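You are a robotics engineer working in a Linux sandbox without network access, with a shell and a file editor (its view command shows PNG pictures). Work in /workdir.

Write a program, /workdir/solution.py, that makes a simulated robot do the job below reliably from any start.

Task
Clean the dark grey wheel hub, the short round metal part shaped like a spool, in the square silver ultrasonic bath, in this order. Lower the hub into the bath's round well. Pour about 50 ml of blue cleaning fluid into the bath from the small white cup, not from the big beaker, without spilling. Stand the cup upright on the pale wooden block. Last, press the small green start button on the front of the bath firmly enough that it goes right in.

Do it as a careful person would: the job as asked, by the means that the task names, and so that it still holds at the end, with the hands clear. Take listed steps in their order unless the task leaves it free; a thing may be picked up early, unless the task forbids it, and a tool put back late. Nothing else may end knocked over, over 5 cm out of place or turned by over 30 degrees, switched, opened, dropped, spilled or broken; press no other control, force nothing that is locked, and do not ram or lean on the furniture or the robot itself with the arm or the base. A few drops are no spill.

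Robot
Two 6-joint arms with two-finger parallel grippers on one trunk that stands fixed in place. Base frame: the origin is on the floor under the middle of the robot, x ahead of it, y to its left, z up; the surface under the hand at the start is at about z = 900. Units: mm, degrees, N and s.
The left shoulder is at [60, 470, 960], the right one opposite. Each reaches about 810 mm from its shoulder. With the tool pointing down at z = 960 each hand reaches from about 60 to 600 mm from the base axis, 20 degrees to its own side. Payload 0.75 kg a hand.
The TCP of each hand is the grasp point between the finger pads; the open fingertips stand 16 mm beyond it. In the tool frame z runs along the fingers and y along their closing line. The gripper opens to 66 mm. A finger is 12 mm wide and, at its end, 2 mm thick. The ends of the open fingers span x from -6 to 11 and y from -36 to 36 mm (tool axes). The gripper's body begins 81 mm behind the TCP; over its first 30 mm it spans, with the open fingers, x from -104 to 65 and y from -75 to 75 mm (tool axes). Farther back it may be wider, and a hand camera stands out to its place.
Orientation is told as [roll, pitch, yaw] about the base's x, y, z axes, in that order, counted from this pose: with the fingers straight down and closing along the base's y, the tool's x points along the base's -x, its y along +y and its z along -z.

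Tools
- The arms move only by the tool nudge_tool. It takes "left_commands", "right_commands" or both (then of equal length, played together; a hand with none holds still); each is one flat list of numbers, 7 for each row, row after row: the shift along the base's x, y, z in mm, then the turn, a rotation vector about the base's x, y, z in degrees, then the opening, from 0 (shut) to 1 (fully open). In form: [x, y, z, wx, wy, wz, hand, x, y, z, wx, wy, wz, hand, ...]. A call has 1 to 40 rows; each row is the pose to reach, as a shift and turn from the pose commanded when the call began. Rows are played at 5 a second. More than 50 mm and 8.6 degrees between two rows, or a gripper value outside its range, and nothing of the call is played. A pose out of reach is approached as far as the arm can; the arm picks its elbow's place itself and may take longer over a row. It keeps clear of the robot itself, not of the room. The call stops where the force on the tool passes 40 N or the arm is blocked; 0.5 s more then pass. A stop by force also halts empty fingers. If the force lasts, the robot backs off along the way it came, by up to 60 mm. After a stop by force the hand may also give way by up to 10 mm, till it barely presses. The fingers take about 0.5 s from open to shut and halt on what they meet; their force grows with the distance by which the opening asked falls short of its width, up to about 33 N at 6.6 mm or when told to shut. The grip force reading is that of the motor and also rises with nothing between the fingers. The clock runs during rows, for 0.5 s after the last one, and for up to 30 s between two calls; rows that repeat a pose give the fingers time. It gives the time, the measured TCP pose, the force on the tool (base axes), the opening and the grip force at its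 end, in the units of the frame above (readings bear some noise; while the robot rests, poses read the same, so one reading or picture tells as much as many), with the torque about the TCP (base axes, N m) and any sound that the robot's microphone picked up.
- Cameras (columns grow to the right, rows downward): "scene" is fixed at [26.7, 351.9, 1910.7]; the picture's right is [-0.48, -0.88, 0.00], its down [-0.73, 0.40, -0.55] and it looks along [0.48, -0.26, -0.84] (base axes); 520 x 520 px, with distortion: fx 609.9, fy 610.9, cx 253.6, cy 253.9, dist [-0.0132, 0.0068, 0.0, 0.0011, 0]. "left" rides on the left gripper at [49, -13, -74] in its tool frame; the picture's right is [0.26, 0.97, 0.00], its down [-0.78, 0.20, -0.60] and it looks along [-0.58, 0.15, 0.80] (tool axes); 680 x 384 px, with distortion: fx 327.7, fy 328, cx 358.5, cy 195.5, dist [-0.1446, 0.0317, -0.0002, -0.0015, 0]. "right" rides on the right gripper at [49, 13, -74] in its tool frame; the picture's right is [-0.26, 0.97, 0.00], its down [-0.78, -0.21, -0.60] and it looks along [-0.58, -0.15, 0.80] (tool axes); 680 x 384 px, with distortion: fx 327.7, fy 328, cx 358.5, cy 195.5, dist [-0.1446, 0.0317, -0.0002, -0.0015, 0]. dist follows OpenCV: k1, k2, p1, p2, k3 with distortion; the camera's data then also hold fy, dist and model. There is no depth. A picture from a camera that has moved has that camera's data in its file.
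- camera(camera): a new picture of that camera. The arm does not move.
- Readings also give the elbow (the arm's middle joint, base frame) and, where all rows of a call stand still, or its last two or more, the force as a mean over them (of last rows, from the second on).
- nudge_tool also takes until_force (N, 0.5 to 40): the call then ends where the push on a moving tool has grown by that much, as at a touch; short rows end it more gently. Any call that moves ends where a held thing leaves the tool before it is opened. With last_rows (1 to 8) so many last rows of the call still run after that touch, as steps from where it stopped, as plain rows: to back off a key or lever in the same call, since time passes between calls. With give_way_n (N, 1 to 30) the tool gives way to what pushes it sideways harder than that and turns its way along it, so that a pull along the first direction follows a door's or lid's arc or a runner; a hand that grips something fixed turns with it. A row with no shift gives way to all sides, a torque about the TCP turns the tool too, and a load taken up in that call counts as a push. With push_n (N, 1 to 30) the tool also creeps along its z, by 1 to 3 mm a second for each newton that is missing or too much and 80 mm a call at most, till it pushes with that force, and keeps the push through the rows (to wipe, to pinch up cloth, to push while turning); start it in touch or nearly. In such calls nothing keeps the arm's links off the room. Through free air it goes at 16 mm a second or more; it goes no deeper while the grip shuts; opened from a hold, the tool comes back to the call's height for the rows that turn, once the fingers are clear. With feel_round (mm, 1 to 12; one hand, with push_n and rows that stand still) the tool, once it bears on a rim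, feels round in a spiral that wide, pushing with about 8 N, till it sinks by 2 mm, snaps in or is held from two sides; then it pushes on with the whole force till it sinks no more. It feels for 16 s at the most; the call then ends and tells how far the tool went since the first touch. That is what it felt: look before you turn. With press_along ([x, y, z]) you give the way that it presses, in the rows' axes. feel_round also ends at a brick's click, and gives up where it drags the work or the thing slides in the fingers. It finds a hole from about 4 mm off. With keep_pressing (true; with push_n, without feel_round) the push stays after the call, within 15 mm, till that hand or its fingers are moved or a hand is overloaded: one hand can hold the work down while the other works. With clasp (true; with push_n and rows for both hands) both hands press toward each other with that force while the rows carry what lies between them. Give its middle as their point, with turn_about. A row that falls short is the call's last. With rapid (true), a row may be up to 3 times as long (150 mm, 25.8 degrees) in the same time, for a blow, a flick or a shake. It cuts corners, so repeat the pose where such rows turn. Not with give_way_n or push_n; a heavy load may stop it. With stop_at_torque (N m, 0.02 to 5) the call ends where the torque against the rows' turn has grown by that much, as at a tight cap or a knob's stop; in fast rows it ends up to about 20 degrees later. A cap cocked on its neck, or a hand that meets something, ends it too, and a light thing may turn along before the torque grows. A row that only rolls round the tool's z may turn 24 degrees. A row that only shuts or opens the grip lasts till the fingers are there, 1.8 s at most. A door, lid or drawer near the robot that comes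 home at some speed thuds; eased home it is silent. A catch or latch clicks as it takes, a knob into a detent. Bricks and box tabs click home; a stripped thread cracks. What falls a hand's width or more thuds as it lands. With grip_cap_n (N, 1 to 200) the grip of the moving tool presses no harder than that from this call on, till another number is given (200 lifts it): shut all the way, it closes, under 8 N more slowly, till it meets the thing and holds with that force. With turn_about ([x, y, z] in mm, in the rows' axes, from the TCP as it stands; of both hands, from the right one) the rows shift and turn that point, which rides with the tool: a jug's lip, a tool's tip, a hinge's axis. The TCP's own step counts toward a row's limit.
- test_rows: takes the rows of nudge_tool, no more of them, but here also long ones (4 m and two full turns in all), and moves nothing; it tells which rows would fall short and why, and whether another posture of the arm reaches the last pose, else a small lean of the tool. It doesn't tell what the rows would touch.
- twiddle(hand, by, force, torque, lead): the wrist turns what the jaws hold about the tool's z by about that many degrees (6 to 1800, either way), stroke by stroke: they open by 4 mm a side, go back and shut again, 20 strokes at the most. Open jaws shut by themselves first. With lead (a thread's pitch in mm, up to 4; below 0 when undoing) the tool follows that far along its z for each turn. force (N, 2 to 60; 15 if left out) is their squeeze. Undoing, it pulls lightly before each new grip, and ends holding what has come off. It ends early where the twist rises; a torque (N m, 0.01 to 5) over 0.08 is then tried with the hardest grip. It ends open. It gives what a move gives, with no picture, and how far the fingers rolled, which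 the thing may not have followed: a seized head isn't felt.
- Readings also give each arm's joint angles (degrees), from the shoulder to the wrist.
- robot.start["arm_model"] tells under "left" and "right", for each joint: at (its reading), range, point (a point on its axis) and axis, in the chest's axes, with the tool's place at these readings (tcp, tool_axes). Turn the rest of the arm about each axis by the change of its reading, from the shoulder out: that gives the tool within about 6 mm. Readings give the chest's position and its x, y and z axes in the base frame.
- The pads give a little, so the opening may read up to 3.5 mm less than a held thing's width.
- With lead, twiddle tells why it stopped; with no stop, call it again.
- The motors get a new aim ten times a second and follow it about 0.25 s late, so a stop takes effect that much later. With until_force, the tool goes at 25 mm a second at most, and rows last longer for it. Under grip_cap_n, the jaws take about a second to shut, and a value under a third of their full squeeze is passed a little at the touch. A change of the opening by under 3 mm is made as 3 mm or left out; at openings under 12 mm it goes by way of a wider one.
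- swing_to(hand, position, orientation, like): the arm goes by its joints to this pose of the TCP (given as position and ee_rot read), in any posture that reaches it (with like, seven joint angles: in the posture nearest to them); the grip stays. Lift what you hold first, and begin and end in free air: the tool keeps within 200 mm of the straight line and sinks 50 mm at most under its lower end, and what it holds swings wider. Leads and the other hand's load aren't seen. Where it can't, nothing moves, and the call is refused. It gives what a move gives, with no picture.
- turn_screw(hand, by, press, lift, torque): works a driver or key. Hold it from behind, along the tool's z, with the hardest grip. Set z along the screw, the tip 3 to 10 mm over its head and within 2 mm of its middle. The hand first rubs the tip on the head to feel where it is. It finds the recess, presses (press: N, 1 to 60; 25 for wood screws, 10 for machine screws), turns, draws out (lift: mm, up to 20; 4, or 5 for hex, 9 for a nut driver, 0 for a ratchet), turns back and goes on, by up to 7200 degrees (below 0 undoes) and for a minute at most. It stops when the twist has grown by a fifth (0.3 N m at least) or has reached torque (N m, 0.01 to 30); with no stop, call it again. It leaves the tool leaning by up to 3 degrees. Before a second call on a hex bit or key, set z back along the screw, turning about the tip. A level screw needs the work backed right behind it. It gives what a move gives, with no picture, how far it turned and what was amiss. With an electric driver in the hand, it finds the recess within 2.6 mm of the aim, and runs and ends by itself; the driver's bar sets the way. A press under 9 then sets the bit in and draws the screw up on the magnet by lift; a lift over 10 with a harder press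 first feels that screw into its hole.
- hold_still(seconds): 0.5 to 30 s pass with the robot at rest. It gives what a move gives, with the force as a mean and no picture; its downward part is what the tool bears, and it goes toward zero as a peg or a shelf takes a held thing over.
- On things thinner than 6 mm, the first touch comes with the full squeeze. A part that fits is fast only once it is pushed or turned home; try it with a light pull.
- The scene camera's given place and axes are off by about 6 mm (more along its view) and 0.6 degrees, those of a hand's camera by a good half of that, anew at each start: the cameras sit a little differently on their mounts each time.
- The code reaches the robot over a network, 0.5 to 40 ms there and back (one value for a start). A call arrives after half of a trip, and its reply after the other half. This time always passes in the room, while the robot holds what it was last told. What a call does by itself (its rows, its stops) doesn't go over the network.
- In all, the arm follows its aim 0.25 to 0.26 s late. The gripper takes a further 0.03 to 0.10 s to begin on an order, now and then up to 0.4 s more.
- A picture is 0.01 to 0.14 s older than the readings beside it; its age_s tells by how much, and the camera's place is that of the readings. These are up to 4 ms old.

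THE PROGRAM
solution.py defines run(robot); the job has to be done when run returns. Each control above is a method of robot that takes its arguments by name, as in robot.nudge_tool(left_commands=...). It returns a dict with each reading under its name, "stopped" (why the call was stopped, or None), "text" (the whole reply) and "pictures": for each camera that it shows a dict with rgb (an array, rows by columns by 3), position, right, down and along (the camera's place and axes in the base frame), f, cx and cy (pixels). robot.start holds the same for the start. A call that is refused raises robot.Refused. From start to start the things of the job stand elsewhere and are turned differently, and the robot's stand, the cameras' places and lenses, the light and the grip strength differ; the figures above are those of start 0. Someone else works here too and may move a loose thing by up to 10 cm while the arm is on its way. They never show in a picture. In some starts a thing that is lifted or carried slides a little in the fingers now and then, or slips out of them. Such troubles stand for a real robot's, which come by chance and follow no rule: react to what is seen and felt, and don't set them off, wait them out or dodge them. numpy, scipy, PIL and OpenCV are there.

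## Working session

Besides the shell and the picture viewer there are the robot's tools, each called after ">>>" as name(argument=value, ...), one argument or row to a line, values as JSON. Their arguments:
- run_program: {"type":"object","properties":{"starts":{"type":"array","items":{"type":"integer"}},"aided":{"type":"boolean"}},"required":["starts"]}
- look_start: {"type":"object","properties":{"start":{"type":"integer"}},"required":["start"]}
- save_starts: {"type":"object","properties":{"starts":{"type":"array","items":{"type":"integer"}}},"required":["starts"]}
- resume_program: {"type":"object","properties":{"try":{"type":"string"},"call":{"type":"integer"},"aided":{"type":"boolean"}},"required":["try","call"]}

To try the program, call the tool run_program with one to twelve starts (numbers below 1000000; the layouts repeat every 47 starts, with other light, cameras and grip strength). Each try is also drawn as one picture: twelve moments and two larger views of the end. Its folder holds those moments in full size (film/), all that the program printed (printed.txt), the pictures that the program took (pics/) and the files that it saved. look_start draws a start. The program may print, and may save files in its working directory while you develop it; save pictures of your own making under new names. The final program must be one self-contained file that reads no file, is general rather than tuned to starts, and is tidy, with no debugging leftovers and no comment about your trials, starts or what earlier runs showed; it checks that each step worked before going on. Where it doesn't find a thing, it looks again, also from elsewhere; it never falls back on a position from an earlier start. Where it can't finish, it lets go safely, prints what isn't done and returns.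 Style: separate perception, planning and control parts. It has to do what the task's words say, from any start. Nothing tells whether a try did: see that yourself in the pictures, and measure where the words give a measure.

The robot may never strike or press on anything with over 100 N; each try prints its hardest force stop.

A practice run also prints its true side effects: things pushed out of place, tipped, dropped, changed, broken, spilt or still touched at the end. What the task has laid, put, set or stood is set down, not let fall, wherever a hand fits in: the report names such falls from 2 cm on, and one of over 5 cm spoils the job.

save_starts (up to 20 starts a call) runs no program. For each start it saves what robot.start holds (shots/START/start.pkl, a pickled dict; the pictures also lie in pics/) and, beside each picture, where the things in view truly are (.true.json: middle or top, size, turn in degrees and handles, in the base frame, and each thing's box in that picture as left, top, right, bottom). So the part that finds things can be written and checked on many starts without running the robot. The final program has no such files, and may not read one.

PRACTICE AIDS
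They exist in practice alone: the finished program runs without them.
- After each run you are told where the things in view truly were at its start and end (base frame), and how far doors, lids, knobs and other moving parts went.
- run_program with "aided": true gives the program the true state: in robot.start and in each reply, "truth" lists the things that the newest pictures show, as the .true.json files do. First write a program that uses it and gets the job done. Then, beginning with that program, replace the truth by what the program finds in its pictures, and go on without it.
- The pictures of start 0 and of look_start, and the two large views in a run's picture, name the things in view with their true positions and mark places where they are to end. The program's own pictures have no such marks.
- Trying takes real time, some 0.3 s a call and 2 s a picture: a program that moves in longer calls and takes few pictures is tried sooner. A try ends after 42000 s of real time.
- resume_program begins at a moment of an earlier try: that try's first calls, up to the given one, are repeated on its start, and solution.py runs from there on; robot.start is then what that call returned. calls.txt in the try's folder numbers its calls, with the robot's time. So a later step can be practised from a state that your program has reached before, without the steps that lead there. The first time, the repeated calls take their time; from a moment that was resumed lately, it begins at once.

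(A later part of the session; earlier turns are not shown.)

>>> run_program(
  starts=[13,36,35,19,20,21,23,24,27,28,30,53],
  aided=true,
)

```text
start 13: the program ran to its end; ended at 165 s after 106 calls; force stops 0; side effects: spilled 6 ml or g; something was spilt; picture: runs/024_start13/film.png
truly, at the start (base frame, mm): wheel hub with a proud bearing middle [311.0, 75.0, 922.0], turned 130.0 degrees; ultrasonic bath middle [643.0, 134.0, 970.0], turned -108.0 degrees; degreaser cup middle [446.0, 16.0, 935.0], turned 5.0 degrees; pine offcut middle [497.0, -145.0, 917.0], turned -77.0 degrees; ultrasonic bath start button middle [522.0, 104.0, 935.0], slid to -0.0 (shut 0.0, open 4.0); tarnished brass strip middle [329.0, -465.0, 906.0], turned 90.0 degrees; beaker of cleaning fluid middle [468.0, 380.0, 965.0], turned 90.0 degrees; red charger lead middle [451.0, 565.0, 908.0]; red charger clip middle [488.0, 610.0, 946.0], turned 90.0 degrees; oily rag middle [370.0, 294.0, 902.0], its own corners [[425.0, 267.0, 901.0], [423.0, 267.0, 903.0], [315.0, 269.0, 903.0], [316.0, 269.0, 901.0]], 72% lying open; rusty steel bar middle [388.0, -250.0, 906.0], turned -90.0 degrees; greasy sprocket middle [360.0, -700.0, 901.0], turned 90.0 degrees; black charger lead middle [451.0, 735.0, 908.0]; car charger dial middle [647.0, 608.0, 975.0], turned to 0.0 degrees (shut 0.0, open 140.0); bench polisher switch middle [615.0, -250.0, 934.0], turned to -14.0 degrees (shut -14.0, open 14.0); hub bearing middle [311.0, 75.0, 950.0], slid to 0.0 (shut 0.0, open 9.0)
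truly, at the end (base frame, mm): wheel hub with a proud bearing middle [628.0, 101.0, 996.0], turned 140.0 degrees; ultrasonic bath middle [643.0, 134.0, 970.0], turned -108.0 degrees; degreaser cup middle [485.0, -120.0, 969.0], turned -7.0 degrees; pine offcut middle [497.0, -145.0, 917.0], turned -77.0 degrees; ultrasonic bath start button middle [522.0, 104.0, 935.0], slid to -0.0 (shut 0.0, open 4.0); hub bearing middle [628.0, 101.0, 1024.0], slid to 0.0 (shut 0.0, open 9.0); oily rag middle [370.0, 294.0, 902.0], its own corners [[425.0, 267.0, 901.0], [423.0, 267.0, 903.0], [315.0, 269.0, 903.0], [316.0, 269.0, 901.0]], 72% lying open; beaker of cleaning fluid middle [468.0, 380.0, 965.0], turned 90.0 degrees; tarnished brass strip middle [329.0, -465.0, 906.0], turned 90.0 degrees; rusty steel bar middle [388.0, -250.0, 906.0], turned -90.0 degrees; ultrasonic bath cord middle [830.0, 119.0, 942.0]; bench polisher switch middle [615.0, -250.0, 934.0], turned to -14.0 degrees (shut -14.0, open 14.0); wire wheel and mop middle [688.0, -250.0, 1030.0], turned to -0.0 degrees (shut 0.0, open 360.0); greasy sprocket middle [360.0, -700.0, 901.0], turned 90.0 degrees; ultrasonic bath plug middle [887.0, 150.0, 1080.0], turned -90.0 degrees; red charger lead middle [451.0, 565.0, 908.0]
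truly, parts that move: ultrasonic bath start button slides from 0 (shut) to 4 (open) mm: -0 at the start, -0 to 4 on the way, -0 at the end; car charger dial turns from 0 (shut) to 140 (open) degrees: 0 at the start, 0 to 0 on the way, 0 at the end; bench polisher switch turns from -14 (shut) to 14 (open) degrees: -14 at the start, -14 to -14 on the way, -14 at the end; hub bearing slides from 0 (shut) to 9 (open) mm: 0 at the start, 0 to 0 on the way, 0 at the end; earth strips drawer slides from 0 (shut) to 115 (open) mm: 0 at the start, 0 to 0 on the way, 0 at the end; bell strips drawer slides from 0 (shut) to 115 (open) mm: 0 at the start, 0 to 0 on the way, 0 at the end; wire wheel and mop turns from 0 (shut) to 360 (open) degrees: 0 at the start, 0 to 0 on the way, -0 at the end; speaker strips drawer slides from 0 (shut) to 115 (open) mm: 0 at the start, 0 to 0 on the way, 0 at the end
SETBACK 32.0 the hub is no longer where it was
POUR t 111.0 V 97.9 last 61.2
LEFT 68.1 poured 29.7 t 120.6
POUR t 142.4 V 70.1 last 61.2
LEFT 48.4 poured 49.5 t 150.4
PRESS 7.0 [ 1.7 -0.8 -7.6] ['click'] [-17.7, 13.7, 2.6] t 163.8
DONE t 165.3

start 36: the program ran to its end; ended at 118 s after 90 calls; force stops 0; side effects: none; picture: runs/024_start36/film.png
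truly, at the start (base frame, mm): wheel hub with a proud bearing middle [364.0, 131.0, 922.0], turned 171.0 degrees; ultrasonic bath middle [676.0, 139.0, 970.0], turned -102.0 degrees; degreaser cup middle [483.0, 52.0, 935.0], turned -165.0 degrees; pine offcut middle [513.0, -88.0, 917.0], turned -9.0 degrees; ultrasonic bath start button middle [559.0, 96.0, 935.0], slid to -0.0 (shut 0.0, open 4.0); tarnished brass strip middle [379.0, -465.0, 906.0], turned 90.0 degrees; beaker of cleaning fluid middle [518.0, 380.0, 965.0], turned 90.0 degrees; oily rag middle [420.0, 294.0, 902.0], its own corners [[475.0, 267.0, 901.0], [473.0, 267.0, 903.0], [365.0, 269.0, 903.0], [366.0, 269.0, 901.0]], 72% lying open; red charger lead middle [501.0, 565.0, 908.0]; red charger clip middle [538.0, 610.0, 946.0], turned 90.0 degrees; greasy sprocket middle [410.0, -700.0, 901.0], turned 90.0 degrees; rusty steel bar middle [438.0, -250.0, 906.0], turned -90.0 degrees; black charger clip middle [538.0, 690.0, 946.0], turned 90.0 degrees; hub bearing middle [364.0, 131.0, 950.0], slid to 0.0 (shut 0.0, open 9.0); black charger lead middle [501.0, 735.0, 908.0]
truly, at the end (base frame, mm): wheel hub with a proud bearing middle [675.0, 173.0, 996.0], turned -137.0 degrees; ultrasonic bath middle [677.0, 138.0, 970.0], turned -101.0 degrees; degreaser cup middle [497.0, -86.0, 969.0], turned -179.0 degrees; pine offcut middle [513.0, -88.0, 917.0], turned -9.0 degrees; ultrasonic bath start button middle [561.0, 95.0, 935.0], slid to -0.0 (shut 0.0, open 4.0); hub bearing middle [675.0, 173.0, 1024.0], slid to 0.0 (shut 0.0, open 9.0); oily rag middle [420.0, 294.0, 902.0], its own corners [[475.0, 267.0, 901.0], [473.0, 267.0, 903.0], [365.0, 269.0, 903.0], [366.0, 269.0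, 901.0]], 72% lying open; beaker of cleaning fluid middle [518.0, 380.0, 965.0], turned 90.0 degrees; tarnished brass strip middle [379.0, -465.0, 906.0], turned 90.0 degrees; rusty steel bar middle [438.0, -250.0, 906.0], turned -90.0 degrees; ultrasonic bath cord middle [872.0, 129.0, 941.0]; bench polisher switch middle [665.0, -250.0, 934.0], turned to -14.0 degrees (shut -14.0, open 14.0); wire wheel and mop middle [738.0, -250.0, 1030.0], turned to 0.0 degrees (shut 0.0, open 360.0); greasy sprocket middle [410.0, -700.0, 901.0], turned 90.0 degrees; ultrasonic bath plug middle [937.0, 150.0, 1080.0], turned -90.0 degrees
truly, parts that move: ultrasonic bath start button slides from 0 (shut) to 4 (open) mm: -0 at the start, -0 to 4 on the way, -0 at the end; hub bearing slides from 0 (shut) to 9 (open) mm: 0 at the start, 0 to 0 on the way, 0 at the end; bench polisher switch turns from -14 (shut) to 14 (open) degrees: -14 at the start, -14 to -14 on the way, -14 at the end; wire wheel and mop turns from 0 (shut) to 360 (open) degrees: 0 at the start, 0 to 0 on the way, 0 at the end; earth strips drawer slides from 0 (shut) to 115 (open) mm: 0 at the start, 0 to 0 on the way, 0 at the end; speaker strips drawer slides from 0 (shut) to 115 (open) mm: 0 at the start, 0 to 0 on the way, 0 at the end; bell strips drawer slides from 0 (shut) to 115 (open) mm: 0 at the start, 0 to 0 on the way, 0 at the end; speaker relays drawer slides from 0 (shut) to 115 (open) mm: 0 at the start, 0 to 0 on the way, 0 at the end
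POUR t 100.9 V 81.5 last 67.8
LEFT 30.7 poured 50.7 t 106.5
PRESS 7.0 [ 2.5 -3.1 -4.4] ['click'] [-16.4, 12.0, 1.8] t 116.9
DONE t 118.4

start 35: the program ran to its end; ended at 126 s after 77 calls; force stops 0; side effects: none; picture: runs/024_start35/film.png
truly, at the start (base frame, mm): wheel hub with a proud bearing middle [249.0, 165.0, 922.0], turned 17.0 degrees; ultrasonic bath middle [701.0, 219.0, 970.0], turned -114.0 degrees; degreaser cup middle [360.0, 128.0, 935.0], turned 31.0 degrees; pine offcut middle [464.0, -120.0, 917.0], turned -42.0 degrees; ultrasonic bath start button middle [577.0, 204.0, 935.0], slid to -0.0 (shut 0.0, open 4.0); tarnished brass strip middle [279.0, -515.0, 906.0], turned 90.0 degrees; red charger clip middle [438.0, 560.0, 946.0], turned 90.0 degrees; beaker of cleaning fluid middle [418.0, 330.0, 965.0], turned 90.0 degrees; red charger lead middle [401.0, 515.0, 908.0]; rusty steel bar middle [338.0, -300.0, 906.0], turned -90.0 degrees; oily rag middle [320.0, 244.0, 902.0], its own corners [[375.0, 217.0, 901.0], [373.0, 217.0, 903.0], [265.0, 219.0, 903.0], [266.0, 219.0, 901.0]], 72% lying open; black charger lead middle [401.0, 685.0, 908.0]; car charger dial middle [597.0, 558.0, 975.0], turned to 0.0 degrees (shut 0.0, open 140.0); hub bearing middle [249.0, 165.0, 950.0], slid to 0.0 (shut 0.0, open 9.0); greasy sprocket middle [310.0, -750.0, 901.0], turned 90.0 degrees; bench polisher switch middle [565.0, -300.0, 934.0], turned to -14.0 degrees (shut -14.0, open 14.0)
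truly, at the end (base frame, mm): wheel hub with a proud bearing middle [706.0, 255.0, 996.0], turned 75.0 degrees; ultrasonic bath middle [702.0, 218.0, 970.0], turned -114.0 degrees; degreaser cup middle [465.0, -122.0, 969.0], turned 16.0 degrees; pine offcut middle [464.0, -120.0, 917.0], turned -42.0 degrees; ultrasonic bath start button middle [579.0, 202.0, 935.0], slid to -0.0 (shut 0.0, open 4.0); beaker of cleaning fluid middle [418.0, 330.0, 965.0], turned 90.0 degrees; hub bearing middle [706.0, 255.0, 1024.0], slid to 0.0 (shut 0.0, open 9.0); oily rag middle [320.0, 244.0, 902.0], its own corners [[375.0, 217.0, 901.0], [373.0, 217.0, 903.0], [265.0, 219.0, 903.0], [266.0, 219.0, 901.0]], 72% lying open; rusty steel bar middle [338.0, -300.0, 906.0], turned -90.0 degrees; tarnished brass strip middle [279.0, -515.0, 906.0], turned 90.0 degrees; ultrasonic bath cord middle [819.0, 131.0, 939.0]; red charger lead middle [401.0, 515.0, 908.0]; bench polisher switch middle [565.0, -300.0, 934.0], turned to -14.0 degrees (shut -14.0, open 14.0); wire wheel and mop middle [638.0, -300.0, 1030.0], turned to 0.0 degrees (shut 0.0, open 360.0); car charger dial middle [597.0, 558.0, 975.0], turned to 0.0 degrees (shut 0.0, open 140.0); ultrasonic bath plug middle [837.0, 100.0, 1080.0], turned -90.0 degrees
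truly, parts that move: ultrasonic bath start button slides from 0 (shut) to 4 (open) mm: -0 at the start, -0 to 4 on the way, -0 at the end; car charger dial turns from 0 (shut) to 140 (open) degrees: 0 at the start, 0 to 0 on the way, 0 at the end; hub bearing slides from 0 (shut) to 9 (open) mm: 0 at the start, 0 to 0 on the way, 0 at the end; bench polisher switch turns from -14 (shut) to 14 (open) degrees: -14 at the start, -14 to -14 on the way, -14 at the end; wire wheel and mop turns from 0 (shut) to 360 (open) degrees: 0 at the start, 0 to 0 on the way, 0 at the end; bell strips drawer slides from 0 (shut) to 115 (open) mm: 0 at the start, 0 to 0 on the way, 0 at the end; earth strips drawer slides from 0 (shut) to 115 (open) mm: 0 at the start, 0 to 0 on the way, 0 at the end; trailer strips drawer slides from 0 (shut) to 115 (open) mm: 0 at the start, 0 to 0 on the way, 0 at the end
POUR t 103.9 V 75.9 last 70.4
LEFT 25.6 poured 50.3 t 111.3
PRESS 7.0 [ 1.7 -0.9 -3.3] ['click'] [-23.8, 19.5, 2.3] t 124.6
DONE t 126.2

start 19: the program ran to its end; ended at 130 s after 88 calls; force stops 0; side effects: none; picture: runs/024_start19/film.png
truly, at the start (base frame, mm): wheel hub with a proud bearing middle [290.0, 211.0, 922.0], turned -87.0 degrees; ultrasonic bath middle [640.0, 77.0, 970.0], turned -95.0 degrees; degreaser cup middle [339.0, 86.0, 935.0], turned -109.0 degrees; pine offcut middle [399.0, -33.0, 917.0], turned 170.0 degrees; ultrasonic bath start button middle [528.0, 21.0, 935.0], slid to -0.0 (shut 0.0, open 4.0); beaker of cleaning fluid middle [418.0, 380.0, 965.0], turned 90.0 degrees; tarnished brass strip middle [279.0, -465.0, 906.0], turned 90.0 degrees; red charger lead middle [401.0, 565.0, 908.0]; red charger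 clip middle [438.0, 610.0, 946.0], turned 90.0 degrees; oily rag middle [320.0, 294.0, 902.0], its own corners [[375.0, 267.0, 901.0], [373.0, 267.0, 903.0], [265.0, 269.0, 903.0], [266.0, 269.0, 901.0]], 72% lying open; hub bearing middle [290.0, 211.0, 950.0], slid to 0.0 (shut 0.0, open 9.0); rusty steel bar middle [338.0, -250.0, 906.0], turned -90.0 degrees; greasy sprocket middle [310.0, -700.0, 901.0], turned 90.0 degrees; car charger dial middle [597.0, 608.0, 975.0], turned to 0.0 degrees (shut 0.0, open 140.0); black charger lead middle [401.0, 735.0, 908.0]; bench polisher switch middle [565.0, -250.0, 934.0], turned to -14.0 degrees (shut -14.0, open 14.0)
truly, at the end (base frame, mm): wheel hub with a proud bearing middle [612.0, 53.0, 996.0], turned -48.0 degrees; ultrasonic bath middle [640.0, 77.0, 970.0], turned -95.0 degrees; degreaser cup middle [398.0, -42.0, 969.0], turned -99.0 degrees; pine offcut middle [398.0, -32.0, 917.0], turned 170.0 degrees; ultrasonic bath start button middle [529.0, 21.0, 935.0], slid to -0.0 (shut 0.0, open 4.0); hub bearing middle [612.0, 53.0, 1024.0], slid to 0.0 (shut 0.0, open 9.0); tarnished brass strip middle [279.0, -465.0, 906.0], turned 90.0 degrees; rusty steel bar middle [338.0, -250.0, 906.0], turned -90.0 degrees; bench polisher switch middle [565.0, -250.0, 934.0], turned to -14.0 degrees (shut -14.0, open 14.0); oily rag middle [320.0, 294.0, 902.0], its own corners [[375.0, 267.0, 901.0], [373.0, 267.0, 903.0], [265.0, 269.0, 903.0], [266.0, 269.0, 901.0]], 72% lying open; wire wheel and mop middle [638.0, -250.0, 1030.0], turned to 0.0 degrees (shut 0.0, open 360.0); ultrasonic bath cord middle [806.0, 102.0, 946.0]; beaker of cleaning fluid middle [418.0, 380.0, 965.0], turned 90.0 degrees; ultrasonic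 bath plug middle [837.0, 150.0, 1080.0], turned -90.0 degrees; greasy sprocket middle [310.0, -700.0, 901.0], turned 90.0 degrees
truly, parts that move: ultrasonic bath start button slides from 0 (shut) to 4 (open) mm: -0 at the start, -0 to 4 on the way, -0 at the end; hub bearing slides from 0 (shut) to 9 (open) mm: 0 at the start, 0 to 0 on the way, 0 at the end; car charger dial turns from 0 (shut) to 140 (open) degrees: 0 at the start, 0 to 0 on the way, 0 at the end; bench polisher switch turns from -14 (shut) to 14 (open) degrees: -14 at the start, -14 to -14 on the way, -14 at the end; wire wheel and mop turns from 0 (shut) to 360 (open) degrees: 0 at the start, 0 to 0 on the way, 0 at the end; earth strips drawer slides from 0 (shut) to 115 (open) mm: 0 at the start, 0 to 0 on the way, 0 at the end; speaker strips drawer slides from 0 (shut) to 115 (open) mm: 0 at the start, 0 to 0 on the way, 0 at the end; bell strips drawer slides from 0 (shut) to 115 (open) mm: 0 at the start, 0 to 0 on the way, 0 at the end
POUR t 109.8 V 74.3 last 71.2
LEFT 28.3 poured 46.0 t 115.4
PRESS 7.0 [ 1.  -4.9 -2.6] ['click'] [-12.4, 11.6, 5.5] t 128.1
DONE t 129.7

start 20: the program ran to its end; ended at 128 s after 86 calls; force stops 0; side effects: none; picture: runs/024_start20/film.png
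truly, at the start (base frame, mm): wheel hub with a proud bearing middle [278.0, 153.0, 922.0], turned -21.0 degrees; ultrasonic bath middle [657.0, 290.0, 970.0], turned -87.0 degrees; degreaser cup middle [424.0, 77.0, 935.0], turned 17.0 degrees; pine offcut middle [457.0, -133.0, 917.0], turned 64.0 degrees; ultrasonic bath start button middle [555.0, 220.0, 935.0], slid to -0.0 (shut 0.0, open 4.0); beaker of cleaning fluid middle [418.0, 380.0, 965.0], turned 90.0 degrees; tarnished brass strip middle [279.0, -465.0, 906.0], turned 90.0 degrees; red charger lead middle [401.0, 565.0, 908.0]; red charger clip middle [438.0, 610.0, 946.0], turned 90.0 degrees; oily rag middle [320.0, 294.0, 902.0], its own corners [[375.0, 267.0, 901.0], [373.0, 267.0, 903.0], [265.0, 269.0, 903.0], [266.0, 269.0, 901.0]], 72% lying open; black charger clip middle [438.0, 690.0, 946.0], turned 90.0 degrees; rusty steel bar middle [338.0, -250.0, 906.0], turned -90.0 degrees; greasy sprocket middle [310.0, -700.0, 901.0], turned 90.0 degrees; car charger dial middle [597.0, 608.0, 975.0], turned to 0.0 degrees (shut 0.0, open 140.0); black charger lead middle [401.0, 735.0, 908.0]; hub bearing middle [278.0, 153.0, 950.0], slid to 0.0 (shut 0.0, open 9.0)
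truly, at the end (base frame, mm): wheel hub with a proud bearing middle [669.0, 327.0, 996.0], turned 27.0 degrees; ultrasonic bath middle [658.0, 290.0, 970.0], turned -87.0 degrees; degreaser cup middle [467.0, -120.0, 969.0], turned 11.0 degrees; pine offcut middle [457.0, -133.0, 917.0], turned 64.0 degrees; ultrasonic bath start button middle [555.0, 220.0, 935.0], slid to -0.0 (shut 0.0, open 4.0); beaker of cleaning fluid middle [418.0, 380.0, 965.0], turned 90.0 degrees; oily rag middle [320.0, 294.0, 902.0], its own corners [[375.0, 267.0, 901.0], [373.0, 267.0, 903.0], [265.0, 269.0, 903.0], [266.0, 269.0, 901.0]], 72% lying open; hub bearing middle [669.0, 327.0, 1024.0], slid to 0.0 (shut 0.0, open 9.0); tarnished brass strip middle [279.0, -465.0, 906.0], turned 90.0 degrees; rusty steel bar middle [338.0, -250.0, 906.0], turned -90.0 degrees; ultrasonic bath cord middle [819.0, 218.0, 944.0]; bench polisher switch middle [565.0, -250.0, 934.0], turned to -14.0 degrees (shut -14.0, open 14.0); wire wheel and mop middle [638.0, -250.0, 1030.0], turned to 0.0 degrees (shut 0.0, open 360.0); ultrasonic bath plug middle [837.0, 150.0, 1080.0], turned -90.0 degrees; red charger lead middle [401.0, 565.0, 908.0]; red charger clip middle [438.0, 610.0, 946.0], turned 90.0 degrees
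truly, parts that move: ultrasonic bath start button slides from 0 (shut) to 4 (open) mm: -0 at the start, -0 to 4 on the way, -0 at the end; car charger dial turns from 0 (shut) to 140 (open) degrees: 0 at the start, 0 to 0 on the way, 0 at the end; hub bearing slides from 0 (shut) to 9 (open) mm: 0 at the start, 0 to 0 on the way, 0 at the end; bench polisher switch turns from -14 (shut) to 14 (open) degrees: -14 at the start, -14 to -14 on the way, -14 at the end; wire wheel and mop turns from 0 (shut) to 360 (open) degrees: 0 at the start, 0 to 0 on the way, 0 at the end; bell strips drawer slides from 0 (shut) to 115 (open) mm: 0 at the start, 0 to 0 on the way, 0 at the end; earth strips drawer slides from 0 (shut) to 115 (open) mm: 0 at the start, 0 to 0 on the way, 0 at the end; trailer strips drawer slides from 0 (shut) to 115 (open) mm: 0 at the start, 0 to 0 on the way, 0 at the end
SETBACK 23.1 the hub is no longer where it was
POUR t 106.2 V 95.9 last 62.0
LEFT 46.3 poured 49.7 t 113.8
PRESS 7.0 [ 1.6 -2.2 -6.2] ['click'] [-21.8, 9.7, 0.8] t 126.5
DONE t 128.1

start 21: the program ran to its end; ended at 109 s after 82 calls; force stops 0; side effects: none; picture: runs/024_start21/film.png
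truly, at the start (base frame, mm): wheel hub with a proud bearing middle [326.0, 185.0, 922.0], turned 30.0 degrees; ultrasonic bath middle [652.0, 144.0, 970.0], turned -89.0 degrees; degreaser cup middle [477.0, 145.0, 935.0], turned -167.0 degrees; pine offcut middle [367.0, -75.0, 917.0], turned -171.0 degrees; ultrasonic bath start button middle [547.0, 77.0, 935.0], slid to -0.0 (shut 0.0, open 4.0); tarnished brass strip middle [329.0, -465.0, 906.0], turned 90.0 degrees; beaker of cleaning fluid middle [468.0, 380.0, 965.0], turned 90.0 degrees; red charger lead middle [451.0, 565.0, 908.0]; red charger clip middle [488.0, 610.0, 946.0], turned 90.0 degrees; oily rag middle [370.0, 294.0, 902.0], its own corners [[425.0, 267.0, 901.0], [423.0, 267.0, 903.0], [315.0, 269.0, 903.0], [316.0, 269.0, 901.0]], 72% lying open; rusty steel bar middle [388.0, -250.0, 906.0], turned -90.0 degrees; greasy sprocket middle [360.0, -700.0, 901.0], turned 90.0 degrees; hub bearing middle [326.0, 185.0, 950.0], slid to 0.0 (shut 0.0, open 9.0); black charger lead middle [451.0, 735.0, 908.0]; car charger dial middle [647.0, 608.0, 975.0], turned to 0.0 degrees (shut 0.0, open 140.0); bench polisher switch middle [615.0, -250.0, 934.0], turned to -14.0 degrees (shut -14.0, open 14.0)
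truly, at the end (base frame, mm): wheel hub with a proud bearing middle [637.0, 110.0, 996.0], turned 45.0 degrees; ultrasonic bath middle [652.0, 144.0, 970.0], turned -89.0 degrees; degreaser cup middle [366.0, -78.0, 969.0], turned 169.0 degrees; pine offcut middle [367.0, -75.0, 917.0], turned -171.0 degrees; ultrasonic bath start button middle [547.0, 77.0, 935.0], slid to -0.0 (shut 0.0, open 4.0); hub bearing middle [637.0, 110.0, 1024.0], slid to 0.0 (shut 0.0, open 9.0); oily rag middle [370.0, 294.0, 902.0], its own corners [[425.0, 267.0, 901.0], [423.0, 267.0, 903.0], [315.0, 269.0, 903.0], [316.0, 269.0, 901.0]], 72% lying open; tarnished brass strip middle [329.0, -465.0, 906.0], turned 90.0 degrees; rusty steel bar middle [388.0, -250.0, 906.0], turned -90.0 degrees; beaker of cleaning fluid middle [468.0, 380.0, 965.0], turned 90.0 degrees; bench polisher switch middle [615.0, -250.0, 934.0], turned to -14.0 degrees (shut -14.0, open 14.0); ultrasonic bath cord middle [839.0, 147.0, 939.0]; wire wheel and mop middle [688.0, -250.0, 1030.0], turned to 0.0 degrees (shut 0.0, open 360.0); ultrasonic bath plug middle [887.0, 150.0, 1080.0], turned -90.0 degrees; greasy sprocket middle [360.0, -700.0, 901.0], turned 90.0 degrees
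truly, parts that move: ultrasonic bath start button slides from 0 (shut) to 4 (open) mm: -0 at the start, -0 to 4 on the way, -0 at the end; hub bearing slides from 0 (shut) to 9 (open) mm: 0 at the start, 0 to 0 on the way, 0 at the end; car charger dial turns from 0 (shut) to 140 (open) degrees: 0 at the start, 0 to 0 on the way, 0 at the end; bench polisher switch turns from -14 (shut) to 14 (open) degrees: -14 at the start, -14 to -14 on the way, -14 at the end; earth strips drawer slides from 0 (shut) to 115 (open) mm: 0 at the start, 0 to 0 on the way, 0 at the end; speaker strips drawer slides from 0 (shut) to 115 (open) mm: 0 at the start, 0 to 0 on the way, 0 at the end; speaker relays drawer slides from 0 (shut) to 115 (open) mm: 0 at the start, 0 to 0 on the way, 0 at the end; lamp strips drawer slides from 0 (shut) to 115 (open) mm: 0 at the start, 0 to 0 on the way, 0 at the end
POUR t 91.2 V 88.2 last 64.9
LEFT 39.9 poured 48.3 t 96.8
PRESS 7.0 [ 1.3 -5.  -1.5] ['click'] [-16.2, 15.5, 0.2] t 107.2
DONE t 108.8

start 23: the program ran to its end; ended at 130 s after 90 calls; force stops 0; side effects: none; picture: runs/024_start23/film.png
truly, at the start (base frame, mm): wheel hub with a proud bearing middle [253.0, 96.0, 922.0], turned -151.0 degrees; ultrasonic bath middle [616.0, 100.0, 970.0], turned -90.0 degrees; degreaser cup middle [384.0, 26.0, 935.0], turned -145.0 degrees; pine offcut middle [267.0, -121.0, 917.0], turned 75.0 degrees; ultrasonic bath start button middle [510.0, 35.0, 935.0], slid to -0.0 (shut 0.0, open 4.0); red charger clip middle [438.0, 510.0, 946.0], turned 90.0 degrees; red charger lead middle [401.0, 465.0, 908.0]; tarnished brass strip middle [279.0, -565.0, 906.0], turned 90.0 degrees; black charger clip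 middle [438.0, 590.0, 946.0], turned 90.0 degrees; rusty steel bar middle [338.0, -350.0, 906.0], turned -90.0 degrees; beaker of cleaning fluid middle [418.0, 280.0, 965.0], turned 90.0 degrees; black charger lead middle [401.0, 635.0, 908.0]; car charger dial middle [597.0, 508.0, 975.0], turned to 0.0 degrees (shut 0.0, open 140.0); bench polisher switch middle [565.0, -350.0, 934.0], turned to -14.0 degrees (shut -14.0, open 14.0); oily rag middle [320.0, 194.0, 902.0], its own corners [[375.0, 167.0, 901.0], [373.0, 167.0, 903.0], [265.0, 169.0, 903.0], [266.0, 169.0, 901.0]], 72% lying open; wire wheel and mop middle [638.0, -350.0, 1030.0], turned to 0.0 degrees (shut 0.0, open 360.0)
truly, at the end (base frame, mm): wheel hub with a proud bearing middle [641.0, 128.0, 996.0], turned -115.0 degrees; ultrasonic bath middle [616.0, 100.0, 970.0], turned -90.0 degrees; degreaser cup middle [269.0, -122.0, 969.0], turned -157.0 degrees; pine offcut middle [267.0, -121.0, 917.0], turned 75.0 degrees; ultrasonic bath start button middle [510.0, 35.0, 935.0], slid to -0.0 (shut 0.0, open 4.0); oily rag middle [320.0, 194.0, 902.0], its own corners [[375.0, 167.0, 901.0], [373.0, 167.0, 903.0], [265.0, 169.0, 903.0], [266.0, 169.0, 901.0]], 72% lying open; hub bearing middle [641.0, 128.0, 1024.0], slid to 0.0 (shut 0.0, open 9.0); beaker of cleaning fluid middle [418.0, 280.0, 965.0], turned 90.0 degrees; rusty steel bar middle [338.0, -350.0, 906.0], turned -90.0 degrees; ultrasonic bath cord middle [798.0, 74.0, 938.0]; tarnished brass strip middle [279.0, -565.0, 906.0], turned 90.0 degrees; bench polisher switch middle [565.0, -350.0, 934.0], turned to -14.0 degrees (shut -14.0, open 14.0); wire wheel and mop middle [638.0, -350.0, 1030.0], turned to 0.0 degrees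 (shut 0.0, open 360.0); ultrasonic bath plug middle [837.0, 50.0, 1080.0], turned -90.0 degrees; red charger lead middle [401.0, 465.0, 908.0]
truly, parts that move: ultrasonic bath start button slides from 0 (shut) to 4 (open) mm: -0 at the start, -0 to 4 on the way, -0 at the end; car charger dial turns from 0 (shut) to 140 (open) degrees: 0 at the start, 0 to 0 on the way, 0 at the end; bench polisher switch turns from -14 (shut) to 14 (open) degrees: -14 at the start, -14 to -14 on the way, -14 at the end; wire wheel and mop turns from 0 (shut) to 360 (open) degrees: 0 at the start, 0 to 0 on the way, 0 at the end; hub bearing slides from 0 (shut) to 9 (open) mm: 0 at the start, 0 to 0 on the way, 0 at the end; bell strips drawer slides from 0 (shut) to 115 (open) mm: 0 at the start, 0 to 0 on the way, 0 at the end; earth strips drawer slides from 0 (shut) to 115 (open) mm: 0 at the start, 0 to 0 on the way, 0 at the end; earth relays drawer slides from 0 (shut) to 115 (open) mm: 0 at the start, 0 to 0 on the way, 0 at the end
POUR t 112.0 V 70.2 last 73.3
LEFT 14.3 poured 55.9 t 118.0
PRESS 7.0 [ 2.  -5.4 -1.4] ['click'] [-17.2, 18.7, 0.9] t 128.8
DONE t 130.3

start 24: the program ran to its end; ended at 204 s after 119 calls; force stops 1, the hardest at 46 N; side effects: none; picture: runs/024_start24/film.png
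truly, at the start (base frame, mm): wheel hub with a proud bearing middle [286.0, 90.0, 922.0], turned 144.0 degrees; ultrasonic bath middle [674.0, 178.0, 970.0], turned -84.0 degrees; degreaser cup middle [468.0, 121.0, 935.0], turned -147.0 degrees; pine offcut middle [260.0, -116.0, 917.0], turned 94.0 degrees; ultrasonic bath start button middle [575.0, 102.0, 935.0], slid to -0.0 (shut 0.0, open 4.0); beaker of cleaning fluid middle [418.0, 380.0, 965.0], turned 90.0 degrees; tarnished brass strip middle [279.0, -465.0, 906.0], turned 90.0 degrees; red charger lead middle [401.0, 565.0, 908.0]; red charger clip middle [438.0, 610.0, 946.0], turned 90.0 degrees; oily rag middle [320.0, 294.0, 902.0], its own corners [[375.0, 267.0, 901.0], [373.0, 267.0, 903.0], [265.0, 269.0, 903.0], [266.0, 269.0, 901.0]], 72% lying open; black charger clip middle [438.0, 690.0, 946.0], turned 90.0 degrees; rusty steel bar middle [338.0, -250.0, 906.0], turned -90.0 degrees; greasy sprocket middle [310.0, -700.0, 901.0], turned 90.0 degrees; car charger dial middle [597.0, 608.0, 975.0], turned to 0.0 degrees (shut 0.0, open 140.0); black charger lead middle [401.0, 735.0, 908.0]; wire wheel and mop middle [638.0, -250.0, 1030.0], turned to 0.0 degrees (shut 0.0, open 360.0)
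truly, at the end (base frame, mm): wheel hub with a proud bearing middle [653.0, 149.0, 996.0], turned -174.0 degrees; ultrasonic bath middle [679.0, 176.0, 970.0], turned -83.0 degrees; degreaser cup middle [251.0, -120.0, 969.0], turned 113.0 degrees; pine offcut middle [260.0, -116.0, 917.0], turned 94.0 degrees; ultrasonic bath start button middle [582.0, 98.0, 935.0], slid to -0.0 (shut 0.0, open 4.0); hub bearing middle [653.0, 149.0, 1024.0], slid to 0.0 (shut 0.0, open 9.0); rusty steel bar middle [338.0, -250.0, 906.0], turned -90.0 degrees; tarnished brass strip middle [279.0, -465.0, 906.0], turned 90.0 degrees; oily rag middle [320.0, 294.0, 902.0], its own corners [[375.0, 267.0, 901.0], [373.0, 267.0, 903.0], [265.0, 269.0, 903.0], [266.0, 269.0, 901.0]], 72% lying open; beaker of cleaning fluid middle [422.0, 387.0, 965.0], turned 91.0 degrees; ultrasonic bath cord middle [825.0, 177.0, 938.0]; ultrasonic bath plug middle [837.0, 150.0, 1080.0], turned -90.0 degrees; bench polisher switch middle [565.0, -250.0, 934.0], turned to -14.0 degrees (shut -14.0, open 14.0); wire wheel and mop middle [638.0, -250.0, 1030.0], turned to 0.0 degrees (shut 0.0, open 360.0); speaker strips drawer middle [767.0, 98.0, 1323.0], slid to 0.0 (shut 0.0, open 115.0); earth strips drawer middle [767.0, 213.0, 1323.0], slid to 0.0 (shut 0.0, open 115.0)
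truly, parts that move: ultrasonic bath start button slides from 0 (shut) to 4 (open) mm: -0 at the start, -0 to 4 on the way, -0 at the end; car charger dial turns from 0 (shut) to 140 (open) degrees: 0 at the start, 0 to 0 on the way, 0 at the end; wire wheel and mop turns from 0 (shut) to 360 (open) degrees: 0 at the start, 0 to 0 on the way, 0 at the end; hub bearing slides from 0 (shut) to 9 (open) mm: 0 at the start, 0 to 0 on the way, 0 at the end; earth strips drawer slides from 0 (shut) to 115 (open) mm: 0 at the start, 0 to 0 on the way, 0 at the end; bell strips drawer slides from 0 (shut) to 115 (open) mm: 0 at the start, 0 to 0 on the way, 0 at the end; speaker strips drawer slides from 0 (shut) to 115 (open) mm: 0 at the start, 0 to 0 on the way, 0 at the end; speaker relays drawer slides from 0 (shut) to 115 (open) mm: 0 at the start, 0 to 0 on the way, 0 at the end
SETBACK 104.2 stopped in row 27 (left hand): the force on the tool passed its limit at 46 N (the readings are from after the stop); the commanded pose is now the measured one
POUR t 180.2 V 71.8 last 72.4
LEFT 16.9 poured 54.9 t 187.8
PRESS 7.0 [ 1.9 -3.6 -4.1] ['click'] [-19.8, 14.4, 1.1] t 202.0
DONE t 203.6

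start 27: the program ran to its end; ended at 180 s after 122 calls; force stops 0; side effects: none; picture: runs/024_start27/film.png
truly, at the start (base frame, mm): wheel hub with a proud bearing middle [306.0, 112.0, 922.0], turned 161.0 degrees; ultrasonic bath middle [688.0, 165.0, 970.0], turned -92.0 degrees; degreaser cup middle [503.0, 204.0, 935.0], turned 32.0 degrees; pine offcut middle [330.0, -53.0, 917.0], turned -58.0 degrees; ultrasonic bath start button middle [580.0, 103.0, 935.0], slid to -0.0 (shut 0.0, open 4.0); tarnished brass strip middle [329.0, -465.0, 906.0], turned 90.0 degrees; beaker of cleaning fluid middle [468.0, 380.0, 965.0], turned 90.0 degrees; red charger lead middle [451.0, 565.0, 908.0]; red charger clip middle [488.0, 610.0, 946.0], turned 90.0 degrees; oily rag middle [370.0, 294.0, 902.0], its own corners [[425.0, 267.0, 901.0], [423.0, 267.0, 903.0], [315.0, 269.0, 903.0], [316.0, 269.0, 901.0]], 72% lying open; greasy sprocket middle [360.0, -700.0, 901.0], turned 90.0 degrees; rusty steel bar middle [388.0, -250.0, 906.0], turned -90.0 degrees; black charger lead middle [451.0, 735.0, 908.0]; hub bearing middle [306.0, 112.0, 950.0], slid to 0.0 (shut 0.0, open 9.0); car charger dial middle [647.0, 608.0, 975.0], turned to 0.0 degrees (shut 0.0, open 140.0); bench polisher switch middle [615.0, -250.0, 934.0], turned to -14.0 degrees (shut -14.0, open 14.0)
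truly, at the end (base frame, mm): wheel hub with a proud bearing middle [679.0, 148.0, 996.0], turned -141.0 degrees; ultrasonic bath middle [713.0, 163.0, 970.0], turned -92.0 degrees; degreaser cup middle [331.0, -49.0, 969.0], turned -14.0 degrees; pine offcut middle [330.0, -53.0, 917.0], turned -58.0 degrees; ultrasonic bath start button middle [605.0, 103.0, 935.0], slid to -0.0 (shut 0.0, open 4.0); hub bearing middle [679.0, 148.0, 1024.0], slid to 0.0 (shut 0.0, open 9.0); oily rag middle [370.0, 294.0, 902.0], its own corners [[425.0, 267.0, 901.0], [423.0, 267.0, 903.0], [315.0, 269.0, 903.0], [316.0, 269.0, 901.0]], 72% lying open; beaker of cleaning fluid middle [468.0, 380.0, 965.0], turned 90.0 degrees; tarnished brass strip middle [329.0, -465.0, 906.0], turned 90.0 degrees; rusty steel bar middle [388.0, -250.0, 906.0], turned -90.0 degrees; ultrasonic bath cord middle [874.0, 151.0, 939.0]; ultrasonic bath plug middle [887.0, 150.0, 1080.0], turned -90.0 degrees; bench polisher switch middle [615.0, -250.0, 934.0], turned to -14.0 degrees (shut -14.0, open 14.0); wire wheel and mop middle [688.0, -250.0, 1030.0], turned to 0.0 degrees (shut 0.0, open 360.0); speaker strips drawer middle [817.0, 98.0, 1323.0], slid to 0.0 (shut 0.0, open 115.0)
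truly, parts that move: ultrasonic bath start button slides from 0 (shut) to 4 (open) mm: -0 at the start, -0 to 4 on the way, -0 at the end; hub bearing slides from 0 (shut) to 9 (open) mm: 0 at the start, 0 to 0 on the way, 0 at the end; car charger dial turns from 0 (shut) to 140 (open) degrees: 0 at the start, 0 to 0 on the way, 0 at the end; bench polisher switch turns from -14 (shut) to 14 (open) degrees: -14 at the start, -14 to -14 on the way, -14 at the end; earth strips drawer slides from 0 (shut) to 115 (open) mm: 0 at the start, 0 to 0 on the way, 0 at the end; speaker strips drawer slides from 0 (shut) to 115 (open) mm: 0 at the start, 0 to 0 on the way, 0 at the end; speaker relays drawer slides from 0 (shut) to 115 (open) mm: 0 at the start, 0 to 0 on the way, 0 at the end; lamp strips drawer slides from 0 (shut) to 115 (open) mm: 0 at the start, 0 to 0 on the way, 0 at the end
SETBACK 57.1 stopped in row 6 (left hand): the held thing left the tool; the commanded pose is now the measured one
POUR t 158.2 V 73.3 last 71.6
LEFT 22.1 poured 51.2 t 166.6
PRESS 7.0 [ 1.7 -5.8 -2.6] ['click'] [-21.3, 14.8, 0.6] t 178.1
DONE t 179.6

start 28: the program ran to its end; ended at 131 s after 92 calls; force stops 0; side effects: none; picture: runs/024_start28/film.png
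truly, at the start (base frame, mm): wheel hub with a proud bearing middle [274.0, 95.0, 922.0], turned -152.0 degrees; ultrasonic bath middle [660.0, 157.0, 970.0], turned -103.0 degrees; degreaser cup middle [433.0, 187.0, 935.0], turned 164.0 degrees; pine offcut middle [474.0, -41.0, 917.0], turned -174.0 degrees; ultrasonic bath start button middle [541.0, 118.0, 935.0], slid to -0.0 (shut 0.0, open 4.0); beaker of cleaning fluid middle [418.0, 380.0, 965.0], turned 90.0 degrees; tarnished brass strip middle [279.0, -465.0, 906.0], turned 90.0 degrees; red charger lead middle [401.0, 565.0, 908.0]; red charger clip middle [438.0, 610.0, 946.0], turned 90.0 degrees; oily rag middle [320.0, 294.0, 902.0], its own corners [[375.0, 267.0, 901.0], [373.0, 267.0, 903.0], [265.0, 269.0, 903.0], [266.0, 269.0, 901.0]], 72% lying open; rusty steel bar middle [338.0, -250.0, 906.0], turned -90.0 degrees; greasy sprocket middle [310.0, -700.0, 901.0], turned 90.0 degrees; car charger dial middle [597.0, 608.0, 975.0], turned to 0.0 degrees (shut 0.0, open 140.0); black charger lead middle [401.0, 735.0, 908.0]; bench polisher switch middle [565.0, -250.0, 934.0], turned to -14.0 degrees (shut -14.0, open 14.0); wire wheel and mop middle [638.0, -250.0, 1030.0], turned to 0.0 degrees (shut 0.0, open 360.0)
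truly, at the end (base frame, mm): wheel hub with a proud bearing middle [648.0, 123.0, 996.0], turned -124.0 degrees; ultrasonic bath middle [660.0, 156.0, 970.0], turned -103.0 degrees; degreaser cup middle [475.0, -39.0, 969.0], turned 145.0 degrees; pine offcut middle [474.0, -41.0, 917.0], turned -174.0 degrees; ultrasonic bath start button middle [542.0, 117.0, 935.0], slid to -0.0 (shut 0.0, open 4.0); hub bearing middle [648.0, 123.0, 1024.0], slid to 0.0 (shut 0.0, open 9.0); oily rag middle [320.0, 294.0, 902.0], its own corners [[375.0, 267.0, 901.0], [373.0, 267.0, 903.0], [265.0, 269.0, 903.0], [266.0, 269.0, 901.0]], 72% lying open; beaker of cleaning fluid middle [418.0, 380.0, 965.0], turned 90.0 degrees; tarnished brass strip middle [279.0, -465.0, 906.0], turned 90.0 degrees; rusty steel bar middle [338.0, -250.0, 906.0], turned -90.0 degrees; ultrasonic bath cord middle [821.0, 132.0, 942.0]; bench polisher switch middle [565.0, -250.0, 934.0], turned to -14.0 degrees (shut -14.0, open 14.0); wire wheel and mop middle [638.0, -250.0, 1030.0], turned to 0.0 degrees (shut 0.0, open 360.0); ultrasonic bath plug middle [837.0, 150.0, 1080.0], turned -90.0 degrees; greasy sprocket middle [310.0, -700.0, 901.0], turned 90.0 degrees; red charger lead middle [401.0, 565.0, 908.0]
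truly, parts that move: ultrasonic bath start button slides from 0 (shut) to 4 (open) mm: -0 at the start, -0 to 4 on the way, -0 at the end; car charger dial turns from 0 (shut) to 140 (open) degrees: 0 at the start, 0 to 0 on the way, 0 at the end; bench polisher switch turns from -14 (shut) to 14 (open) degrees: -14 at the start, -14 to -14 on the way, -14 at the end; wire wheel and mop turns from 0 (shut) to 360 (open) degrees: 0 at the start, 0 to 0 on the way, 0 at the end; hub bearing slides from 0 (shut) to 9 (open) mm: 0 at the start, 0 to 0 on the way, 0 at the end; earth strips drawer slides from 0 (shut) to 115 (open) mm: 0 at the start, 0 to 0 on the way, 0 at the end; bell strips drawer slides from 0 (shut) to 115 (open) mm: 0 at the start, 0 to 0 on the way, 0 at the end; speaker strips drawer slides from 0 (shut) to 115 (open) mm: 0 at the start, 0 to 0 on the way, 0 at the end
POUR t 112.5 V 71.5 last 72.6
LEFT 16.4 poured 55.1 t 118.1
PRESS 7.0 [ 2.8 -2.5 -5.2] ['click'] [-20.7, 14.5, 1.0] t 129.5
DONE t 131.0

start 30: the program ran to its end; ended at 134 s after 82 calls; force stops 0; side effects: none; picture: runs/024_start30/film.png
truly, at the start (base frame, mm): wheel hub with a proud bearing middle [345.0, 171.0, 922.0], turned -84.0 degrees; ultrasonic bath middle [698.0, 168.0, 970.0], turned -102.0 degrees; degreaser cup middle [352.0, 262.0, 935.0], turned 179.0 degrees; pine offcut middle [438.0, 1.0, 917.0], turned -80.0 degrees; ultrasonic bath start button middle [580.0, 127.0, 935.0], slid to -0.0 (shut 0.0, open 4.0); tarnished brass strip middle [329.0, -415.0, 906.0], turned 90.0 degrees; beaker of cleaning fluid middle [468.0, 430.0, 965.0], turned 90.0 degrees; oily rag middle [370.0, 344.0, 902.0], its own corners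 [[425.0, 317.0, 901.0], [423.0, 317.0, 903.0], [315.0, 319.0, 903.0], [316.0, 319.0, 901.0]], 72% lying open; greasy sprocket middle [360.0, -650.0, 901.0], turned 90.0 degrees; red charger lead middle [451.0, 615.0, 908.0]; red charger clip middle [488.0, 660.0, 946.0], turned 90.0 degrees; hub bearing middle [345.0, 171.0, 950.0], slid to 0.0 (shut 0.0, open 9.0); rusty steel bar middle [388.0, -200.0, 906.0], turned -90.0 degrees; black charger clip middle [488.0, 740.0, 946.0], turned 90.0 degrees; black charger lead middle [451.0, 785.0, 908.0]; car charger dial middle [647.0, 658.0, 975.0], turned to 0.0 degrees (shut 0.0, open 140.0)
truly, at the end (base frame, mm): wheel hub with a proud bearing middle [700.0, 202.0, 996.0], turned -91.0 degrees; ultrasonic bath middle [699.0, 167.0, 970.0], turned -102.0 degrees; degreaser cup middle [441.0, 0.0, 969.0], turned 164.0 degrees; pine offcut middle [438.0, 1.0, 917.0], turned -80.0 degrees; ultrasonic bath start button middle [582.0, 125.0, 935.0], slid to -0.0 (shut 0.0, open 4.0); hub bearing middle [700.0, 202.0, 1024.0], slid to 0.0 (shut 0.0, open 9.0); tarnished brass strip middle [329.0, -415.0, 906.0], turned 90.0 degrees; oily rag middle [370.0, 344.0, 902.0], its own corners [[425.0, 317.0, 901.0], [423.0, 317.0, 903.0], [315.0, 319.0, 903.0], [316.0, 319.0, 901.0]], 72% lying open; beaker of cleaning fluid middle [468.0, 430.0, 965.0], turned 90.0 degrees; rusty steel bar middle [388.0, -200.0, 906.0], turned -90.0 degrees; ultrasonic bath cord middle [864.0, 168.0, 943.0]; bench polisher switch middle [615.0, -200.0, 934.0], turned to -14.0 degrees (shut -14.0, open 14.0); ultrasonic bath plug middle [887.0, 200.0, 1080.0], turned -90.0 degrees; wire wheel and mop middle [688.0, -200.0, 1030.0], turned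 to 0.0 degrees (shut 0.0, open 360.0); greasy sprocket middle [360.0, -650.0, 901.0], turned 90.0 degrees
truly, parts that move: ultrasonic bath start button slides from 0 (shut) to 4 (open) mm: -0 at the start, -0 to 4 on the way, -0 at the end; hub bearing slides from 0 (shut) to 9 (open) mm: 0 at the start, 0 to 0 on the way, 0 at the end; car charger dial turns from 0 (shut) to 140 (open) degrees: 0 at the start, 0 to 0 on the way, 0 at the end; earth strips drawer slides from 0 (shut) to 115 (open) mm: 0 at the start, 0 to 0 on the way, 0 at the end; speaker strips drawer slides from 0 (shut) to 115 (open) mm: 0 at the start, 0 to 0 on the way, 0 at the end; speaker relays drawer slides from 0 (shut) to 115 (open) mm: 0 at the start, 0 to 0 on the way, 0 at the end; bench polisher switch turns from -14 (shut) to 14 (open) degrees: -14 at the start, -14 to -14 on the way, -14 at the end; wire wheel and mop turns from 0 (shut) to 360 (open) degrees: 0 at the start, 0 to 0 on the way, 0 at the end
POUR t 111.4 V 69.8 last 73.5
LEFT 12.1 poured 57.6 t 122.2
PRESS 7.0 [ 4.2 -3.6 -4.8] ['click'] [-22.2, 14.6, 0.2] t 132.5
DONE t 134.0

start 53: the program ran to its end; ended at 130 s after 82 calls; force stops 1, the hardest at 40 N; side effects: none; picture: runs/024_start53/film.png
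truly, at the start (base frame, mm): wheel hub with a proud bearing middle [251.0, 119.0, 922.0], turned 112.0 degrees; ultrasonic bath middle [627.0, 48.0, 970.0], turned -103.0 degrees; degreaser cup middle [415.0, -11.0, 935.0], turned -160.0 degrees; pine offcut middle [446.0, -209.0, 917.0], turned -92.0 degrees; ultrasonic bath start button middle [509.0, 8.0, 935.0], slid to -0.0 (shut 0.0, open 4.0); red charger clip middle [438.0, 510.0, 946.0], turned 90.0 degrees; red charger lead middle [401.0, 465.0, 908.0]; tarnished brass strip middle [279.0, -565.0, 906.0], turned 90.0 degrees; black charger clip middle [438.0, 590.0, 946.0], turned 90.0 degrees; rusty steel bar middle [338.0, -350.0, 906.0], turned -90.0 degrees; beaker of cleaning fluid middle [418.0, 280.0, 965.0], turned 90.0 degrees; black charger lead middle [401.0, 635.0, 908.0]; car charger dial middle [597.0, 508.0, 975.0], turned to 0.0 degrees (shut 0.0, open 140.0); bench polisher switch middle [565.0, -350.0, 934.0], turned to -14.0 degrees (shut -14.0, open 14.0); oily rag middle [320.0, 194.0, 902.0], its own corners [[375.0, 167.0, 901.0], [373.0, 167.0, 903.0], [265.0, 169.0, 903.0], [266.0, 169.0, 901.0]], 72% lying open; wire wheel and mop middle [638.0, -350.0, 1030.0], turned to 0.0 degrees (shut 0.0, open 360.0)
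truly, at the end (base frame, mm): wheel hub with a proud bearing middle [599.0, 31.0, 996.0], turned 149.0 degrees; ultrasonic bath middle [627.0, 47.0, 970.0], turned -103.0 degrees; degreaser cup middle [439.0, -175.0, 969.0], turned -174.0 degrees; pine offcut middle [446.0, -209.0, 917.0], turned -92.0 degrees; ultrasonic bath start button middle [509.0, 7.0, 935.0], slid to -0.0 (shut 0.0, open 4.0); hub bearing middle [599.0, 31.0, 1024.0], slid to 0.0 (shut 0.0, open 9.0); oily rag middle [320.0, 194.0, 902.0], its own corners [[375.0, 167.0, 901.0], [373.0, 167.0, 903.0], [265.0, 169.0, 903.0], [266.0, 169.0, 901.0]], 72% lying open; beaker of cleaning fluid middle [418.0, 280.0, 965.0], turned 90.0 degrees; wire wheel and mop middle [638.0, -350.0, 1030.0], turned to 0.0 degrees (shut 0.0, open 360.0); bench polisher switch middle [565.0, -350.0, 934.0], turned to -14.0 degrees (shut -14.0, open 14.0); rusty steel bar middle [338.0, -350.0, 906.0], turned -90.0 degrees; ultrasonic bath cord middle [803.0, 30.0, 941.0]; tarnished brass strip middle [279.0, -565.0, 906.0], turned 90.0 degrees; 6 mm drills box middle [725.0, -455.0, 1398.0], turned -97.0 degrees; 5 mm drills box middle [731.0, -357.0, 1398.0], turned -92.0 degrees; 4 mm drills box middle [729.0, -261.0, 1398.0], turned -84.0 degrees
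truly, parts that move: ultrasonic bath start button slides from 0 (shut) to 4 (open) mm: -0 at the start, -0 to 4 on the way, -0 at the end; car charger dial turns from 0 (shut) to 140 (open) degrees: 0 at the start, 0 to 0 on the way, 0 at the end; bench polisher switch turns from -14 (shut) to 14 (open) degrees: -14 at the start, -14 to -14 on the way, -14 at the end; wire wheel and mop turns from 0 (shut) to 360 (open) degrees: 0 at the start, 0 to 0 on the way, 0 at the end; hub bearing slides from 0 (shut) to 9 (open) mm: 0 at the start, 0 to 0 on the way, 0 at the end; bell strips drawer slides from 0 (shut) to 115 (open) mm: 0 at the start, 0 to 0 on the way, 0 at the end; earth strips drawer slides from 0 (shut) to 115 (open) mm: 0 at the start, 0 to 0 on the way, 0 at the end; speaker strips drawer slides from 0 (shut) to 115 (open) mm: 0 at the start, 0 to 0 on the way, 0 at the end
POUR t 105.8 V 81.7 last 67.7
LEFT 31.9 poured 49.8 t 114.0
PRESS 7.0 [ 2.3 -6.  -2.1] ['click'] [-18.7, 20.0, 1.5] t 128.1
DONE t 129.6
```

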